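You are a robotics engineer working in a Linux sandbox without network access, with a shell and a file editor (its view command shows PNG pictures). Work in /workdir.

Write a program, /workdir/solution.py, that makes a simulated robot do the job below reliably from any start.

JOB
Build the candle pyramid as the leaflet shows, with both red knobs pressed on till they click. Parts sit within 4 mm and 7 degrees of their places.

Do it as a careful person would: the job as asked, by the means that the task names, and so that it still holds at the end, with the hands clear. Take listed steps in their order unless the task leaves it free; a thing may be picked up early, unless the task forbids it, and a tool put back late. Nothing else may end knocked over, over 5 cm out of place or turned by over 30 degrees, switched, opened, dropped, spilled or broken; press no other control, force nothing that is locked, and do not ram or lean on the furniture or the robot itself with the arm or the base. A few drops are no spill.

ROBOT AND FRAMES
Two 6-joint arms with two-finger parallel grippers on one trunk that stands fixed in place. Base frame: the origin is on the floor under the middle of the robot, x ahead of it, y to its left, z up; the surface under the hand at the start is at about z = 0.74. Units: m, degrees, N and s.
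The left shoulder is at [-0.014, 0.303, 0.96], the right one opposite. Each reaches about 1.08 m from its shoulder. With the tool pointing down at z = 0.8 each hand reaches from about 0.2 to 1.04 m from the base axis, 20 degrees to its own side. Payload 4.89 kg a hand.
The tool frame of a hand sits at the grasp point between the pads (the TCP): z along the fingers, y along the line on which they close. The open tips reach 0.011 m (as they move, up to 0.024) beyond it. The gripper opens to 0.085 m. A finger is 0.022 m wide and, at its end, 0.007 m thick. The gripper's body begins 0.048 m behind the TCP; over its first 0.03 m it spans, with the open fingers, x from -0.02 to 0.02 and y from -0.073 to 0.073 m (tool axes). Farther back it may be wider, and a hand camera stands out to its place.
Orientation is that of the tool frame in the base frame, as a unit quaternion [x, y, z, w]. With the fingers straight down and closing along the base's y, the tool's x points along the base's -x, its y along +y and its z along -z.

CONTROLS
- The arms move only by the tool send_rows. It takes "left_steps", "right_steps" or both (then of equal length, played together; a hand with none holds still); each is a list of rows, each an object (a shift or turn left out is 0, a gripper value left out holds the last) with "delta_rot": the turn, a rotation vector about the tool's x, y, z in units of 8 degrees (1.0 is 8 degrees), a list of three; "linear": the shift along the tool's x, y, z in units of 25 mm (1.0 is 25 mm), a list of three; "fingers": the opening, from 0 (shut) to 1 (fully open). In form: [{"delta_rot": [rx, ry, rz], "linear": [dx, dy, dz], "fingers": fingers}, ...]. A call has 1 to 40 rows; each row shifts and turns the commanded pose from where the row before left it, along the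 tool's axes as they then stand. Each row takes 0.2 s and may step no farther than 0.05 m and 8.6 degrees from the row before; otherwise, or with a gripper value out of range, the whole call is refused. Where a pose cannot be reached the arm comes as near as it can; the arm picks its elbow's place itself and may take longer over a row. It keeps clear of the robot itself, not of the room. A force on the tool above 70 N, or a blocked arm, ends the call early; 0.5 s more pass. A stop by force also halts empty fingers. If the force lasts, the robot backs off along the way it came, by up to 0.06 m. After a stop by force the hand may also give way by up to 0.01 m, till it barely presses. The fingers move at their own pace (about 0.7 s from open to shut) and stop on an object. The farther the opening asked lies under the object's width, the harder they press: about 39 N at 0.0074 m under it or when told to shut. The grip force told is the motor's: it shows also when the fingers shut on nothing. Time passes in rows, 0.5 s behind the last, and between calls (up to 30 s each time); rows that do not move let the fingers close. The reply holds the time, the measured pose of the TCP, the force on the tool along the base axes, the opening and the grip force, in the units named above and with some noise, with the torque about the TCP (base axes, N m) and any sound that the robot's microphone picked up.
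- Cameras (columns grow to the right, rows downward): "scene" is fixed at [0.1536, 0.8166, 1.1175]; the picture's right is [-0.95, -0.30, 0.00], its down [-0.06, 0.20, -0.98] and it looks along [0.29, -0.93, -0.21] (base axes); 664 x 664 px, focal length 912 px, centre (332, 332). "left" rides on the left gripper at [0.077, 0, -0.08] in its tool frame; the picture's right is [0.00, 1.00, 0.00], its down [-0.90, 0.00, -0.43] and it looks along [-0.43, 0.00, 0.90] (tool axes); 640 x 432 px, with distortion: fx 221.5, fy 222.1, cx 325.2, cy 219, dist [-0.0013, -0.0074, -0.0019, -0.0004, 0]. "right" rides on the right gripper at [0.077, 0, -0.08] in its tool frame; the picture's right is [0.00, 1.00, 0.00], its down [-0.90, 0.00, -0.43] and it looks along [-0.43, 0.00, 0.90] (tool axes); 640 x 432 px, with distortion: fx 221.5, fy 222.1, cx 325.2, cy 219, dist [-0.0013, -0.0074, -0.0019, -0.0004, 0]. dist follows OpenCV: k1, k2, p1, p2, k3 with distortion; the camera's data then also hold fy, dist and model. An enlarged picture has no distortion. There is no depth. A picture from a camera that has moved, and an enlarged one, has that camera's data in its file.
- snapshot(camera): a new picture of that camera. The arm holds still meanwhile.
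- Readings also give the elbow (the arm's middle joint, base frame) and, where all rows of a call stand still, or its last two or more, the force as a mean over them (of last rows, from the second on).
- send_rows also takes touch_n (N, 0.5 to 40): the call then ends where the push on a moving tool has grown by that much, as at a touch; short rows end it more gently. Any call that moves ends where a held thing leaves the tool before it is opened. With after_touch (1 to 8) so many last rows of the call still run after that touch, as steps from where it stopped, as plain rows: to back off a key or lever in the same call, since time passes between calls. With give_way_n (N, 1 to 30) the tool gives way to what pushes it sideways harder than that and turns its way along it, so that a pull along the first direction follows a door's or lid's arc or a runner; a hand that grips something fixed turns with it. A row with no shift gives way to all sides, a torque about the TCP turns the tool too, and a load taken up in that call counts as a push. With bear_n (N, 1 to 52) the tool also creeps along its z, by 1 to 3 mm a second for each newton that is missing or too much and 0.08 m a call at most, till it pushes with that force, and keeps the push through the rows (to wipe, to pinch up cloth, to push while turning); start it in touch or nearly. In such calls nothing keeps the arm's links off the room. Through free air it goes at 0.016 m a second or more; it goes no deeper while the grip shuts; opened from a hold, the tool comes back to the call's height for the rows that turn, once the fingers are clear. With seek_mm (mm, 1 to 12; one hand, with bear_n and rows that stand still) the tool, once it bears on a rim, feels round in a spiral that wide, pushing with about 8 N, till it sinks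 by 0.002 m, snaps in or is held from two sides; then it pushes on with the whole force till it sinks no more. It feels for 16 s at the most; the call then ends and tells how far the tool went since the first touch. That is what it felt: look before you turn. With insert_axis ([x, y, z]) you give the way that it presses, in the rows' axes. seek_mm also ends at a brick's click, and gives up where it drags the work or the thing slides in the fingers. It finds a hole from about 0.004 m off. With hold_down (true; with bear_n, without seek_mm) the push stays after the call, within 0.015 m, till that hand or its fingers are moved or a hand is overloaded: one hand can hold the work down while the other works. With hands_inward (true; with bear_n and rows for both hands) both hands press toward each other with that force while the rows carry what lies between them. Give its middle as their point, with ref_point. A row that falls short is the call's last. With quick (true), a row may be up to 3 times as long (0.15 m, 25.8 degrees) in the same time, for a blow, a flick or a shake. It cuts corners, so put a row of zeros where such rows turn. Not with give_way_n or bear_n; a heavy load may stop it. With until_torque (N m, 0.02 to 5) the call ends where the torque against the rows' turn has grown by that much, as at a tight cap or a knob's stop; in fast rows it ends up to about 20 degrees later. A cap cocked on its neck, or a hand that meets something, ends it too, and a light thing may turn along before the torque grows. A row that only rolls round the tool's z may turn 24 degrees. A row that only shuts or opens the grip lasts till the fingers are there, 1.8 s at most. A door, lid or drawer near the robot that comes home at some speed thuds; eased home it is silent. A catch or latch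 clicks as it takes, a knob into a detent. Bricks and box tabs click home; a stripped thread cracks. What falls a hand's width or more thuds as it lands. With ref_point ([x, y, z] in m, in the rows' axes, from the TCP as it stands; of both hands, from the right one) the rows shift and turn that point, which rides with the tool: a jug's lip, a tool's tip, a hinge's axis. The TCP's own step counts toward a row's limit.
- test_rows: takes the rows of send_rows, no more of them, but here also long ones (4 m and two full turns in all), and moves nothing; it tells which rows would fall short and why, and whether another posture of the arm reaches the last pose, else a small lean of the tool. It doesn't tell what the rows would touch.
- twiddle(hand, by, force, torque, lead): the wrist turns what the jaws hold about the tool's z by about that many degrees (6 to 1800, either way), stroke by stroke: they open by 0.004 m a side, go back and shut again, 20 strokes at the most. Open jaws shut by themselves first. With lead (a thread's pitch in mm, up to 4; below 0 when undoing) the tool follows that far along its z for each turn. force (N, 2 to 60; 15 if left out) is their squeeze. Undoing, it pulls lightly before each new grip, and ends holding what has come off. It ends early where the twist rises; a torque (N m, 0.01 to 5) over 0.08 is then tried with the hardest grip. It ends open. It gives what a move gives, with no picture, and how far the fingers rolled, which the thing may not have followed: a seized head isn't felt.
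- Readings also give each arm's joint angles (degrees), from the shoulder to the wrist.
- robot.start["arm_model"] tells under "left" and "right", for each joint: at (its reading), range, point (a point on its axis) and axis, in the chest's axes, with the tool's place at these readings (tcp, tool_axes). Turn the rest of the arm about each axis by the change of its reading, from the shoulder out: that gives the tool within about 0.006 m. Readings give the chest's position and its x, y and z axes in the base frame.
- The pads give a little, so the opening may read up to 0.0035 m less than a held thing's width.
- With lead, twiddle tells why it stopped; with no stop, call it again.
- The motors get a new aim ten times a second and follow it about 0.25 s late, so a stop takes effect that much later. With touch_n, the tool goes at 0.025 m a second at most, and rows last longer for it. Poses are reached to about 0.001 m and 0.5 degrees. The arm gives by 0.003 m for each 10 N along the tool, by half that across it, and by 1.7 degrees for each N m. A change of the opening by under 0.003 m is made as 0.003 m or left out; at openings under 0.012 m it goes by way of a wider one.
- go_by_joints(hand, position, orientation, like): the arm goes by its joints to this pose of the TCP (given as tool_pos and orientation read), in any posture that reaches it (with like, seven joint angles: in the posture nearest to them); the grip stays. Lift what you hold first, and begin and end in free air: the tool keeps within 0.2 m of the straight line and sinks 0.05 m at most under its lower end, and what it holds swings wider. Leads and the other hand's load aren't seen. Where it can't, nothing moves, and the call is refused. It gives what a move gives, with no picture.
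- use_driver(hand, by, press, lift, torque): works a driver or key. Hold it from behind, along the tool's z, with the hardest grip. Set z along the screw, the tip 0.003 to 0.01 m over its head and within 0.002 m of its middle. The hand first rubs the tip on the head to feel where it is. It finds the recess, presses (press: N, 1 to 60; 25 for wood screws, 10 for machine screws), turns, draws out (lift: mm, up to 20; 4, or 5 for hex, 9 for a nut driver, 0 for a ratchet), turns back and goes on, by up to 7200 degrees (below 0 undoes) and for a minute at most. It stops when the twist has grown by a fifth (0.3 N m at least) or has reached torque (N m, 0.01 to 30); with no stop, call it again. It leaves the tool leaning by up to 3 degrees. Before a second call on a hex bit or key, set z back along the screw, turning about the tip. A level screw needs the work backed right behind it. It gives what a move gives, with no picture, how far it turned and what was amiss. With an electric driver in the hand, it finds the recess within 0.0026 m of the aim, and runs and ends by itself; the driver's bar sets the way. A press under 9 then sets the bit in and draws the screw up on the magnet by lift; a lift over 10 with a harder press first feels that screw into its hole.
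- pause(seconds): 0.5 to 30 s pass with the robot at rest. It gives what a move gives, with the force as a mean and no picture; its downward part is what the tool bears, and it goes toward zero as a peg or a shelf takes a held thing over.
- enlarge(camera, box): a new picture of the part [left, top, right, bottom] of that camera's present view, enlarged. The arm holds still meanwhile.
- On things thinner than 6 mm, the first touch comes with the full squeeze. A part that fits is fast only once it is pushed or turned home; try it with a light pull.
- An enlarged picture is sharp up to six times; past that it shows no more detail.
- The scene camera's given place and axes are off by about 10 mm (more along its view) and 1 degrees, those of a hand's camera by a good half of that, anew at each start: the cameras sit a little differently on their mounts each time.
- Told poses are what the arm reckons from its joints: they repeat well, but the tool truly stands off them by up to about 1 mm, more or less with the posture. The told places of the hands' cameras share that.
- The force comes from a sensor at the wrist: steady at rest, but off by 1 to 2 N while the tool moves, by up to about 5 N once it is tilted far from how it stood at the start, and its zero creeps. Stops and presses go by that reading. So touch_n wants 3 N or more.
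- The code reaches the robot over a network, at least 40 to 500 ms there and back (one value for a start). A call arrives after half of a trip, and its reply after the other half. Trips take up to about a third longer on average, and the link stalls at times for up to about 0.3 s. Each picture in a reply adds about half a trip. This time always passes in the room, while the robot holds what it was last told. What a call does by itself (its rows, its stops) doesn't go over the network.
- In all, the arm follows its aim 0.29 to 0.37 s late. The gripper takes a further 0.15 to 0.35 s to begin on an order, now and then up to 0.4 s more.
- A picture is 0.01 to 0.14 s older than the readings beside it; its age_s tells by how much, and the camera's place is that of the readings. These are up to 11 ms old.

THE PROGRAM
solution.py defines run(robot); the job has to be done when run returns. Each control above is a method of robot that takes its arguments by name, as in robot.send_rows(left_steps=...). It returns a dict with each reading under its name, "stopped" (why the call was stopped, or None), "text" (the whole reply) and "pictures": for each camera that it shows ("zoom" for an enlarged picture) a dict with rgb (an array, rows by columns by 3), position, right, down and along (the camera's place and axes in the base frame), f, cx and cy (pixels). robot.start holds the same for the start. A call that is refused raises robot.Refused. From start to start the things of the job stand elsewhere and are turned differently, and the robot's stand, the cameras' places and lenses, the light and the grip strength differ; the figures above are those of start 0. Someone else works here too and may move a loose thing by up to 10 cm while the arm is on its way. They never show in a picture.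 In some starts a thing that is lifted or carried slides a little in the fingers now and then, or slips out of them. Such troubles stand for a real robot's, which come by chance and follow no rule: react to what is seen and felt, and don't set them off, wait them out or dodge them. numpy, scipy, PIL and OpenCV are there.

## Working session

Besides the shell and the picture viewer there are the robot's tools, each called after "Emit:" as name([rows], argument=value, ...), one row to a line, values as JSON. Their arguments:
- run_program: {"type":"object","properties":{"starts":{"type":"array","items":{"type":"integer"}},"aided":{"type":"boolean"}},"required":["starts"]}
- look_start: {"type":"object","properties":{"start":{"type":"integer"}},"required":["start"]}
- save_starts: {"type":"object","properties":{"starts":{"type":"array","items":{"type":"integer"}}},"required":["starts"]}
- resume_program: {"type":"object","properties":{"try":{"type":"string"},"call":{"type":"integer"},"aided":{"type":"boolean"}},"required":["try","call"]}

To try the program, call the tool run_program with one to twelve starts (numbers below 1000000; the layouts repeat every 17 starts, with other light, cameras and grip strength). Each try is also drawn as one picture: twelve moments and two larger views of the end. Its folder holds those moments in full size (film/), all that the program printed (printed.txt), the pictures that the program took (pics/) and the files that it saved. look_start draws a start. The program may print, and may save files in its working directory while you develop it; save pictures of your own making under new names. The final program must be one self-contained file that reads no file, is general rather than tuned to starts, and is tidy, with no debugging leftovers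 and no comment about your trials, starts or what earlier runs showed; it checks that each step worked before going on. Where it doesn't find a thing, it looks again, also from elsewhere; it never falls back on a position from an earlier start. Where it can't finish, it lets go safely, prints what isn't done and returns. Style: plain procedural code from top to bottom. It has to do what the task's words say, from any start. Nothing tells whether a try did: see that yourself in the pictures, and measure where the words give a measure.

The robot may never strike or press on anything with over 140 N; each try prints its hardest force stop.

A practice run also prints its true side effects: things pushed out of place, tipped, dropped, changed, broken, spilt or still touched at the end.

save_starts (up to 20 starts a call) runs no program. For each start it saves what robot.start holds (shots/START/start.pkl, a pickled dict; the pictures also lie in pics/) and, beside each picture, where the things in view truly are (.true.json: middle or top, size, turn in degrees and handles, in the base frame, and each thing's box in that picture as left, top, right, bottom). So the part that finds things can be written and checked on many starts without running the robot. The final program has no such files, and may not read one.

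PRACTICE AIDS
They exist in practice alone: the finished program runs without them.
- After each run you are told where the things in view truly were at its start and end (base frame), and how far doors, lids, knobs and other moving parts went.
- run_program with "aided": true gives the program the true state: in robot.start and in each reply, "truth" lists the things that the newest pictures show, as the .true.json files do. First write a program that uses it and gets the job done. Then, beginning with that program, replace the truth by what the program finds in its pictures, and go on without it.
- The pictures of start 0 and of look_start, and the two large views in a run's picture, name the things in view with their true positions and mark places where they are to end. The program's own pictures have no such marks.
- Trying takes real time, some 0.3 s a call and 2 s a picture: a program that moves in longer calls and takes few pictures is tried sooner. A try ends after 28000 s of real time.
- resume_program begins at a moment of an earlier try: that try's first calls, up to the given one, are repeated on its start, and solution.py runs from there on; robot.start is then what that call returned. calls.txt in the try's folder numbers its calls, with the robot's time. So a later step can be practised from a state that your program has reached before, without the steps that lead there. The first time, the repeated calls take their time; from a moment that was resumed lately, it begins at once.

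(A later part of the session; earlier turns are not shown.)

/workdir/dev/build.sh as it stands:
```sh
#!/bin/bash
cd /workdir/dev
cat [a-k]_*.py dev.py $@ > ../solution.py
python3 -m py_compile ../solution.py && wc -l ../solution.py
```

```bash
cd /workdir/dev && ./build.sh && wc -l [a-k]_*.py dev.py && cat a_head.py c_arm.py d_see.py
```

```text
2122 ../solution.py
   104 a_head.py
   175 b_shapes.py
   175 c_arm.py
   167 d_see.py
   384 e_find.py
   301 f_plan.py
   108 g_start.py
   107 h_work.py
   237 i_hands.py
   312 j_build.py
    52 dev.py
  2122 total
"""Build the candle pyramid: turntable, figures, candles, pillars, spindle, beam, knobs, vane wheel.

Poses are 4 x 4 matrices in the base frame, in metres; shapes are given in millimetres. A part's
frame lies in the middle of its lower end, with z along its axis.
"""
import functools
import itertools

import cv2
import numpy as np
from scipy import ndimage
from scipy.optimize import least_squares
from scipy.spatial import cKDTree
from scipy.spatial.distance import cdist
from scipy.spatial.transform import Rotation

MM = 0.001
X, Y, Z = np.eye(3)
HANDS = ('left', 'right')
SIDE = {'left': -1, 'right': 1}
TABLE, BOARD, BASE = 0.740, 0.758, 0.760
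RED, GREEN, ORANGE, WHITE, BLACK, PALE, BRASS, BARE, EDGE = range(9)

command, reading, shoulder, lens, mount, table_colour, world = {}, {}, {}, {}, {}, {}, {}
parts, failed, mistaken, sounds = [], [], [], []
offsets = {hand: [] for hand in HANDS}


class Trouble(Exception):
    """A step did not work out."""


# ---------------------------------------------------------------- geometry

def unit(v):
    v = np.asarray(v, float)
    return v / np.maximum(np.linalg.norm(v, axis=-1, keepdims=True), 1e-12)


def turn(axis, degrees):
    x, y, z = unit(axis)
    cross, a = np.array([[0, -z, y], [z, 0, -x], [-y, x, 0]]), np.radians(degrees)
    return np.eye(3) + np.sin(a) * cross + (1 - np.cos(a)) * cross @ cross


def frame(position=(0, 0, 0), axes=np.eye(3)):
    pose = np.eye(4)
    pose[:3, :3], pose[:3, 3] = axes, position
    return pose


def shifted(pose, shift):
    return frame(pose[:3, 3] + shift, pose[:3, :3])


def nudged(pose, step):
    return pose @ frame(step[:3], Rotation.from_rotvec(step[3:]).as_matrix())


def inv(pose):
    return frame(-pose[:3, :3].T @ pose[:3, 3], pose[:3, :3].T)


def carry(pose, points):
    return np.asarray(points, float) @ pose[:3, :3].T + pose[:3, 3]


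def heading(v):
    return np.degrees(np.arctan2(v[1], v[0]))


def toward(degrees):
    return np.array([np.cos(np.radians(degrees)), np.sin(np.radians(degrees)), 0])


def wrap(angle, period=360):
    return (angle + period / 2) % period - period / 2


def angle_between(a, b):
    return np.degrees(np.arccos(np.clip(unit(a) @ unit(b), -1, 1)))


def raised(pose, height):
    return shifted(pose, height * Z)


def spun(pose, degrees):
    return pose @ frame(axes=turn(Z, degrees))


def tilt(pose):
    return angle_between(pose[:3, 2], Z)


def apart(a, b):
    """Distance between two poses, seen from above."""
    return np.linalg.norm((a - b)[:2, 3])


def pointing(yaw, lean=0.0, roll=0.0):
    """Tool axes with the fingers down, leaning toward the heading yaw; the camera is behind them at roll 0."""
    return turn(Z, yaw) @ np.diag([-1.0, 1, -1]) @ turn(Y, -lean) @ turn(Z, roll)


# ---------------------------------------------------------------- the arms

def other(hand):
    return HANDS[hand == 'left']


def nearer_hand(pose):
    return min(HANDS, key=lambda hand: np.linalg.norm(pose[:3, 3] - shoulder[hand]))


def posture(hand, pose):
    """The arm's swing and its wrist's pitch, bend and roll at a tool pose, its stretch, and the lower links as balls."""
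    side, (x, _, z, tcp) = SIDE[hand], pose[:3].T
    wrist = tcp - 0.242 * z
    out = wrist - shoulder[hand]
    swing = heading(out) - side * np.degrees(np.arcsin(min(1, 0.134 / np.hypot(out[0], out[1]))))
    ahead, across = toward(swing), toward(swing + 90)
    link = unit([z[1] * across[2] - z[2] * across[1], z[2] * across[0], z[0] * across[1] - z[1] * across[0]])
    far, high = (out - 0.1 * link) @ ahead, (out - 0.1 * link)[2]
    stretch = np.hypot(far, high)
    pitch = np.degrees(np.arctan2(-link[2], link @ ahead))
    roll = side * np.degrees(np.arctan2(pose[:3, 1] @ link, -x @ link))
    angles = np.array([swing, pitch, angle_between(side * z, across), roll])
    slope = np.arctan2(high, far) - np.arccos(np.clip((stretch ** 2 + 0.392 ** 2 - 0.425 ** 2) / (0.784 * stretch), -1, 1))
    joint, forearm = wrist - 0.1 * link, np.cos(slope) * ahead + np.sin(slope) * Z
    centres = [wrist, wrist + 0.03 * link, joint, joint - side * 0.06 * across]
    centres += [joint - side * 0.127 * across - t * forearm for t in (0, 0.08, 0.16, 0.24)]
    return angles, stretch, np.column_stack([centres, np.full(len(centres), 0.058)])


def posture_axes(hand, angles):
    swing, pitch, bend, roll = angles
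    return turn(Z, swing) @ turn(Y, pitch) @ turn(X, SIDE[hand] * (90 - bend)) @ pointing(0, 0, SIDE[hand] * roll)


def headroom(centres, radii):
    """How far each ball is from the wall behind the table and from the shelf on that wall."""
    if 'back' not in world:
        return np.ones(len(radii))
    return np.interp(centres[:, 2] + radii, [1.2, 1.34], [0.44, 0.21]) - carry(inv(world['back']), centres)[:, 0] - radii


def reachable(hand, pose, spare=0.0):
    """Tells whether a tool pose is within the joints' ranges, and clear of the wall and the rest of the robot."""
    (swing, pitch, bend, roll), stretch, links = posture(hand, pose)
    if not (0.16 + spare < stretch < 0.810 - spare and abs(swing) < 80 and abs(pitch) < 80 and 25 < bend < 141 - 300 * spare
            and abs(roll) < 173 - 500 * spare):
        return False
    centres, radii = np.vstack([carry(pose, BULK[:, :3]), links[:4, :3]]), np.r_[BULK[:, 3], links[:4, 3]] + spare
    elbow = links[4, :3] + 0.392 * unit(links[5, :3] - links[4, :3])
    upper = np.linspace(shoulder[hand], elbow, 12) + SIDE[hand] * 0.135 * toward(swing + 90)
    if headroom(np.vstack([centres, links[4:, :3], elbow, upper[-1]]), np.r_[radii, np.full(6, 0.06)]).min() < 0:
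        return False
    return ((cdist(centres, upper).min(1) > radii + 0.09).all() and np.hypot(upper[:, 0] + 0.15, upper[:, 1]).min() > 0.18
            and (np.hypot(*np.maximum(centres[:, ::2] - [0.15, 0.76], 0).T) > radii + 0.055).all()
            and np.linalg.norm(centres - shoulder[other(hand)], axis=1).min() > 0.3 and (links[2, :3] - shoulder[hand]) @ toward(swing) > 0.02)


def held(hand):
    return next((part for part in parts if part.get('hand') == hand), None)


def built(*kinds):
    return [part for part in parts if 'seat' in part and part['kind'] in (kinds or [part['kind']])]


def move_base(pose):
    for part in built():
        part['pose'] = pose @ inv(world['base']) @ part['pose']
    world['base'] = pose


def forget(part):
    parts[:] = [kept for kept in parts if kept is not part]


def note(reply):
    sounds.extend(line for line in reply['text'].splitlines() if line.startswith('heard'))
    if any('thud' in line for line in reply['text'].splitlines() if line.startswith('heard')):
        world['thud'] = True
    for hand in HANDS:
        axes = Rotation.from_quat(reply[hand + '_orientation']).as_matrix()
        reading[hand] = dict(pose=frame(reply[hand + '_tool_pos'], axes), width=reply[hand + '_gripper_width'],
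                             squeeze=reply[hand + '_gripper_force'], force=np.array(reply[hand + '_contact_force']))
        if held(hand):
            held(hand)['pose'] = reading[hand]['pose'] @ held(hand)['grip']
    return reply


def within_reach(hand, pose):
    """The pose, drawn toward the shoulder as far as the arm needs."""
    excess = posture(hand, pose)[1] - 0.811
    return shifted(pose, 1.2 * excess * unit((shoulder[hand] - pose[:3, 3]) * [1, 1, 0])) if excess > 0 else pose


def off_wall(hand, pose):
    """The pose, drawn back from the wall and its shelf as far as the arm needs."""
    pose = within_reach(hand, pose)
    balls = np.vstack([np.column_stack([carry(pose, BULK[:, :3]), BULK[:, 3]]), posture(hand, pose)[2]])
    lack = -headroom(balls[:, :3], balls[:, 3]).min()
    return within_reach(hand, shifted(pose, -lack * world['back'][:3, 0])) if lack > 0 else pose


def route(hand, start, goal, step=0.04):
    """Poses from start to goal, on an arc round the shoulder and with the wrist's joints turning evenly."""
    def coordinates(pose):
        out = pose[:3, 3] - shoulder[hand]
        return np.r_[np.hypot(out[0], out[1]), heading(out), out[2], posture(hand, pose)[0]]
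    a, b = coordinates(start), coordinates(goal)
    n = int(np.linalg.norm((goal - start)[:3, 3]) / step) + 1
    while True:
        poses = [frame(shoulder[hand] + c[0] * toward(c[1]) + c[2] * Z, posture_axes(hand, c[3:])) for c in np.linspace(a, b, n + 1)[1:]]
        poses = [within_reach(hand, pose) for pose in poses]
        excess = max(max(np.arccos(min(1, ((p * q)[:3, :3].sum() - 1) / 2)) / np.radians(8.4), np.linalg.norm((p - q)[:3, 3]) / 0.048)
                     for p, q in zip([within_reach(hand, start)] + poses, poses))
        if excess < 1:
            return poses
        n = max(n + 1, int(n * excess))


def rows_for(hand, poses):
    steps = [inv(last) @ pose for last, pose in zip([command[hand], *poses], poses)]
    return [{'linear': (step[:3, 3] / 0.025).tolist(),
             'delta_rot': (Rotation.from_matrix(step[:3, :3]).as_rotvec(degrees=True) / 8).tolist()} for step in steps]


def test(robot, hand, poses):
    """What the robot says to taking the arm through these poses."""
    stride = len(poses) // 40 + 1
    reply = robot.test_rows(**{hand + '_steps': rows_for(hand, poses[::-stride][::-1])})
    if 'fall short' in reply['text']: log('   test', reply['text'], poses[-1][:3, 3], posture(hand, poses[-1])[:2])
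    return reply['text']


def send(robot, hand, poses, width=None, rest=0, **options):
    """Runs the tool through the poses, then through so many rows of rest; tells whether a touch ended it."""
    poses = (poses or [command[hand]]) + (poses or [command[hand]])[-1:] * rest
    for first in range(0, len(poses), 40):
        rows = rows_for(hand, poses[first:first + 40])
        if width is not None and not first:
            rows[0]['fingers'] = min(1.0, width / 0.085)
        reply = note(robot.send_rows(**{hand + '_steps': rows}, **options))
        goal, part = poses[first + len(rows) - 1], held(hand)
        astray = 'short' in reply['text'] or not options and np.linalg.norm((goal - reading[hand]['pose'])[:3, 3]) > 0.01
        command[hand] = reading[hand]['pose'] if reply['stopped'] or astray else goal
        if astray: log('   astray', (goal - reading[hand]['pose'])[:3, 3] / MM, reply['stopped'])
        if part and (reading[hand]['width'] < 0.003 or 'left the tool' in reply['text']):
            log('   lost', reply['stopped'], reading[hand]['width'], part['pose'][:3, 3], sounds)
            forget(part)
            raise Trouble(f"the {part['kind']} slipped out of the fingers")
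        if reply['stopped'] and options:
            return True
        if reply['stopped'] or astray:
            raise Trouble(f"the {hand} arm did not get there: {reply['stopped']}")
    return False


def go(robot, hand, goal, step=0.04, **options):
    return send(robot, hand, route(hand, command[hand], goal, step), **options)


def settle(robot, hand, goal):
    """Brings the tool to a pose near by, till the readings agree with it."""
    go(robot, hand, goal, step=0.02, rest=2)
    for _ in range(2):
        if apart(goal, reading[hand]['pose']) < 0.5 * MM:
            break
        command[hand] = shifted(goal, 0.75 * (reading[hand]['pose'] - goal)[:3, 3])
        go(robot, hand, goal, rest=2)


def set_fingers(robot, hand, width):
    send(robot, hand, [], width=width, rest=1)
    return reading[hand]['width']

# ---------------------------------------------------------------- pictures

def as_view(hand, picture):
    """A picture with its poses. The camera's data are steadier than the tool's reading, but stand off it by a fixed amount."""
    told = frame(picture['position'], np.column_stack([picture['right'], picture['down'], picture['along']])) @ inv(CAMERA)
    offsets[hand].append(reading[hand]['pose'] @ inv(told))
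    tool = np.mean(offsets[hand], 0) @ told
    return dict(hand=hand, told=told, tool=tool, camera=tool @ mount[hand], width=reading[hand]['width'], f=picture['f'],
                centre=np.array([picture['cx'], picture['cy']]) - 0.5, size=np.array(picture['rgb'].shape[1::-1]),
                image=cv2.GaussianBlur(picture['rgb'].astype(np.float32), (0, 0), 0.7) + 8)


def project(view, points):
    local = carry(inv(view['camera']), points)
    return view['centre'] + view['f'] * local[..., :2] / np.maximum(local[..., 2:], 0.01)


def box_round(hand, tool, points, margin):
    """The corners of the part of a hand camera's picture that shows these points."""
    local, size = carry(inv(tool @ mount[hand]), points), lens[hand]['size']
    depth = np.maximum(local[:, 2:], 0.03)
    pixels, pad = lens[hand]['centre'] + lens[hand]['f'] * local[:, :2] / depth, lens[hand]['f'] * margin / np.median(depth)
    span = np.maximum(np.ptp(pixels, axis=0) + 2 * pad, 95)
    low = np.clip((pixels.min(0) + pixels.max(0) - span) / 2, 0, size - 95)
    return low, np.clip((pixels.min(0) + pixels.max(0) + span) / 2, low + 95, size)


def look(robot, hand, points=None, thing=None, margin=0.012):
    """An undistorted picture from a hand's camera: all of its view, or enlarged on these points of a thing."""
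    box = ((0, 0), lens[hand]['size']) if points is None else box_round(hand, reading[hand]['pose'], points, margin)
    view = as_view(hand, robot.enlarge(camera=hand, box=np.ravel(box).astype(int).tolist())['pictures']['zoom'])
    view['near'] = depth_map(view, [part for part in parts if part is not thing and (points is not None or 'hand' in part)])
    return view


def foreseen(hand, tool, points, thing):
    """The share of a thing's points that the camera would see with the tool at this pose."""
    low, high = box_round(hand, tool, points, 0.01)
    view = dict(tool=tool, camera=tool @ mount[hand], width=reading[hand]['width'], f=3 * lens[hand]['f'],
                centre=3 * (lens[hand]['centre'] - low), size=np.int32(3 * (high - low)))
    others = [dict(part, pose=tool @ part['grip']) if part.get('hand') == hand else part for part in parts if part is not thing]
    view['near'] = depth_map(view, others)
    return in_sight(view, points).mean()


def aimed(point, distance, axes):
    """The tool pose with these axes whose camera looks at the point from this far."""
    return frame(point - axes @ (distance * CAMERA[:3, 2] + CAMERA[:3, 3]), axes)


def sample(image, pixels):
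    flat = pixels.reshape(-1, pixels.shape[-2], 2).astype(np.float32)
    values = cv2.remap(image, flat, None, cv2.INTER_LINEAR, borderMode=cv2.BORDER_REPLICATE)
    return values.reshape(pixels.shape[:-1] + image.shape[2:])


def depth_map(view, others=()):
    """How near the view's own gripper and the other things are, at a quarter of the picture's size."""
    balls = hand_balls(round(view['width'], 3)).copy()
    balls[:, :3] = carry(view['tool'], balls[:, :3])
    skins = [carry(thing['pose'], SKIN[thing['kind']][::2]) for thing in others]
    balls = np.vstack([balls] + [np.column_stack([skin, np.full(len(skin), 2 * MM)]) for skin in skins])
    depth, pixels = carry(inv(view['camera']), balls[:, :3])[:, 2], project(view, balls[:, :3]) / 4
    size = view['f'] * balls[:, 3] / np.maximum(depth, 0.01) / 4
    near = np.full(view['size'][::-1] // 4 + 1, 9, np.float32)
    shown = np.flatnonzero((depth > 0.04) & (abs(pixels - view['size'] / 8) < view['size'] / 8 + size[:, None]).all(1))
    for i in shown[np.argsort(-depth[shown])]:
        cv2.circle(near, (round(pixels[i, 0]), round(pixels[i, 1])), int(size[i] + 1), float(depth[i]), -1)
    return near


def in_sight(view, points):
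    pixels, depth = project(view, points), carry(inv(view['camera']), points)[:, 2]
    inside = (pixels > 5).all(1) & (pixels < view['size'] - 6).all(1) & (depth > 0.04)
    cells = np.where(inside[:, None], pixels / 4 + 0.5, 0).astype(int)
    x, y, z = carry(inv(view['tool']), points).T
    pinched = (abs(abs(y) - view['width'] / 2) < 0.0015) & (abs(x) < 0.012) & (abs(z) < 0.026)
    return inside & ~pinched & (view['near'][cells[:, 1], cells[:, 0]] > depth - 0.004)


# ---------------------------------------------------------------- fitting a shape to the edges in pictures

MIX = np.array([[1 / 3, 1 / 3, 1 / 3], [2, -2, 0], [0, 1.5, -1.5]], np.float32)


def edge_profiles(view, pixels, normals, reach):
    """Steps along each normal, and how sharply brightness and colour change there."""
    steps = np.arange(-np.ceil(reach) - 3, np.ceil(reach) + 3.1, 0.5)
    line, along = pixels[:, None] + steps[:, None] * normals[:, None], normals[:, None, ::-1] * [1, -1]
    profile = np.mean([sample(view['image'], line + k * along) for k in (-1.5, 0, 1.5)], axis=0)
    slope = 2 * ndimage.gaussian_filter1d(profile, 1.5, axis=1, order=1) / ndimage.gaussian_filter1d(profile, 8, axis=1)
    return steps, np.linalg.norm(slope @ MIX.T, axis=2)


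def contour(thing, pose, view, anchor):
    """The visible edge points of a thing, their pixels and normals, and their shift for a nudge of the anchor."""
    curves = outline(thing['kind'], carry(inv(pose), view['camera'][:3, 3]) / MM)
    points = carry(pose, curves[:, :3] * MM)
    shown = in_sight(view, points) & (points[:, 2] > thing.get('floor', 0))
    points, tangents = points[shown], curves[shown, 3:] @ pose[:3, :3].T
    pixels = project(view, points)
    normals = unit(project(view, points + 1e-4 * tangents) - pixels)[:, ::-1] * [1, -1]
    moves = [np.tile(axis, (len(points), 1)) for axis in anchor[:3, :3].T]
    moves += [np.cross(axis, points - anchor[:3, 3]) for axis in anchor[:3, :3].T]
    slopes = np.column_stack([((project(view, points + 1e-5 * m) - pixels) * normals).sum(1) / 1e-5 for m in moves])
    return pixels, normals, slopes


def edge_peaks(steps, strength, reach):
    """For each profile the offset and strength of the sharpest edge near its middle."""
    rated = np.sqrt(strength) * np.exp(-0.5 * (steps / reach) ** 2)
    crest = (strength[:, 1:-1] > strength[:, :-2]) & (strength[:, 1:-1] >= strength[:, 2:])
    best, rows = (rated[:, 1:-1] * crest).argmax(1) + 1, np.arange(len(strength))
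    a, b, c = (strength[rows, best + k] for k in (-1, 0, 1))
    return steps[best] + 0.25 * np.clip((c - a) / np.maximum(2 * b - a - c, 1e-9), -1, 1), b


def best_fit(results):
    return max(results, key=lambda result: result[1])


def fit(thing, views, slack, anchor=None):
    """Moves a thing's pose onto the edges in the views; returns it and the share of its outline that was found.

    slack is how far off the pose may be, in mm along and degrees about the axes of the anchor.
    """
    anchor = thing['pose'] if anchor is None else anchor
    sigma, local = np.r_[np.multiply(slack[:3], MM), np.radians(slack[3:])] + 1e-7, inv(anchor) @ thing['pose']

    def contours(step):
        moved = nudged(anchor, step)
        found = [(view, *contour(thing, moved @ local, view, moved)) for view in views]
        return [c for c in found if len(c[1]) >= 8]

    def refine(step, reaches):
        share = 0.0
        for reach in reaches:
            found = contours(step)
            if not found:
                return 0.0, step
            peaks = [edge_peaks(*edge_profiles(view, pixels, normals, reach), reach) for view, pixels, normals, _ in found]
            (miss, strength), slopes = np.hstack(peaks), np.vstack([c[3] for c in found])
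            trust, change = np.clip((strength - 0.012) / 0.03, 0, 1), np.zeros(6)
            for _ in range(4):
                weight = trust / (1 + ((miss - slopes @ change) / (0.3 * reach)) ** 2) ** 2 / 4
                normal = slopes.T @ (weight[:, None] * slopes) + np.diag(sigma ** -2)
                change = np.linalg.solve(normal, slopes.T @ (weight * miss) - step / sigma ** 2)
            step, share = step + change, np.mean(trust * (abs(miss - slopes @ change) < 1.0))
        return share, step

    # Many random poses are rated on the edge profiles, and the best few are refined.
    trials, rating = np.random.default_rng(0).normal(size=(3000, 6)) * sigma, np.zeros(3000)
    trials[0], blur = 0, 1.5
    for view, pixels, normals, slopes in contours(np.zeros(6)):
        shifts = trials @ slopes.T
        reach = min(60, np.percentile(abs(shifts), 99) + 2)
        steps, strength = edge_profiles(view, pixels, normals, reach)
        blur = max(blur, reach / 10)
        strength = ndimage.maximum_filter1d(np.minimum(strength, 0.08), int(reach / 5) + 1, axis=1)
        cells = np.clip(np.round((shifts - steps[0]) * 2), 0, len(steps) - 1).astype(int)
        rating += ndimage.gaussian_filter1d(strength, reach / 10 + 1, axis=1)[np.arange(len(pixels)), cells].sum(1)
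    starts = [trials[0], *trials[np.argsort(-rating)[:4]]]
    step = max((refine(start, (2 * blur, 1.4 * blur, blur, 2)) for start in starts), key=lambda result: result[0])[1]
    share, step = refine(step, (2, 1.5, 1.5))
    return nudged(anchor, step) @ local, share
```

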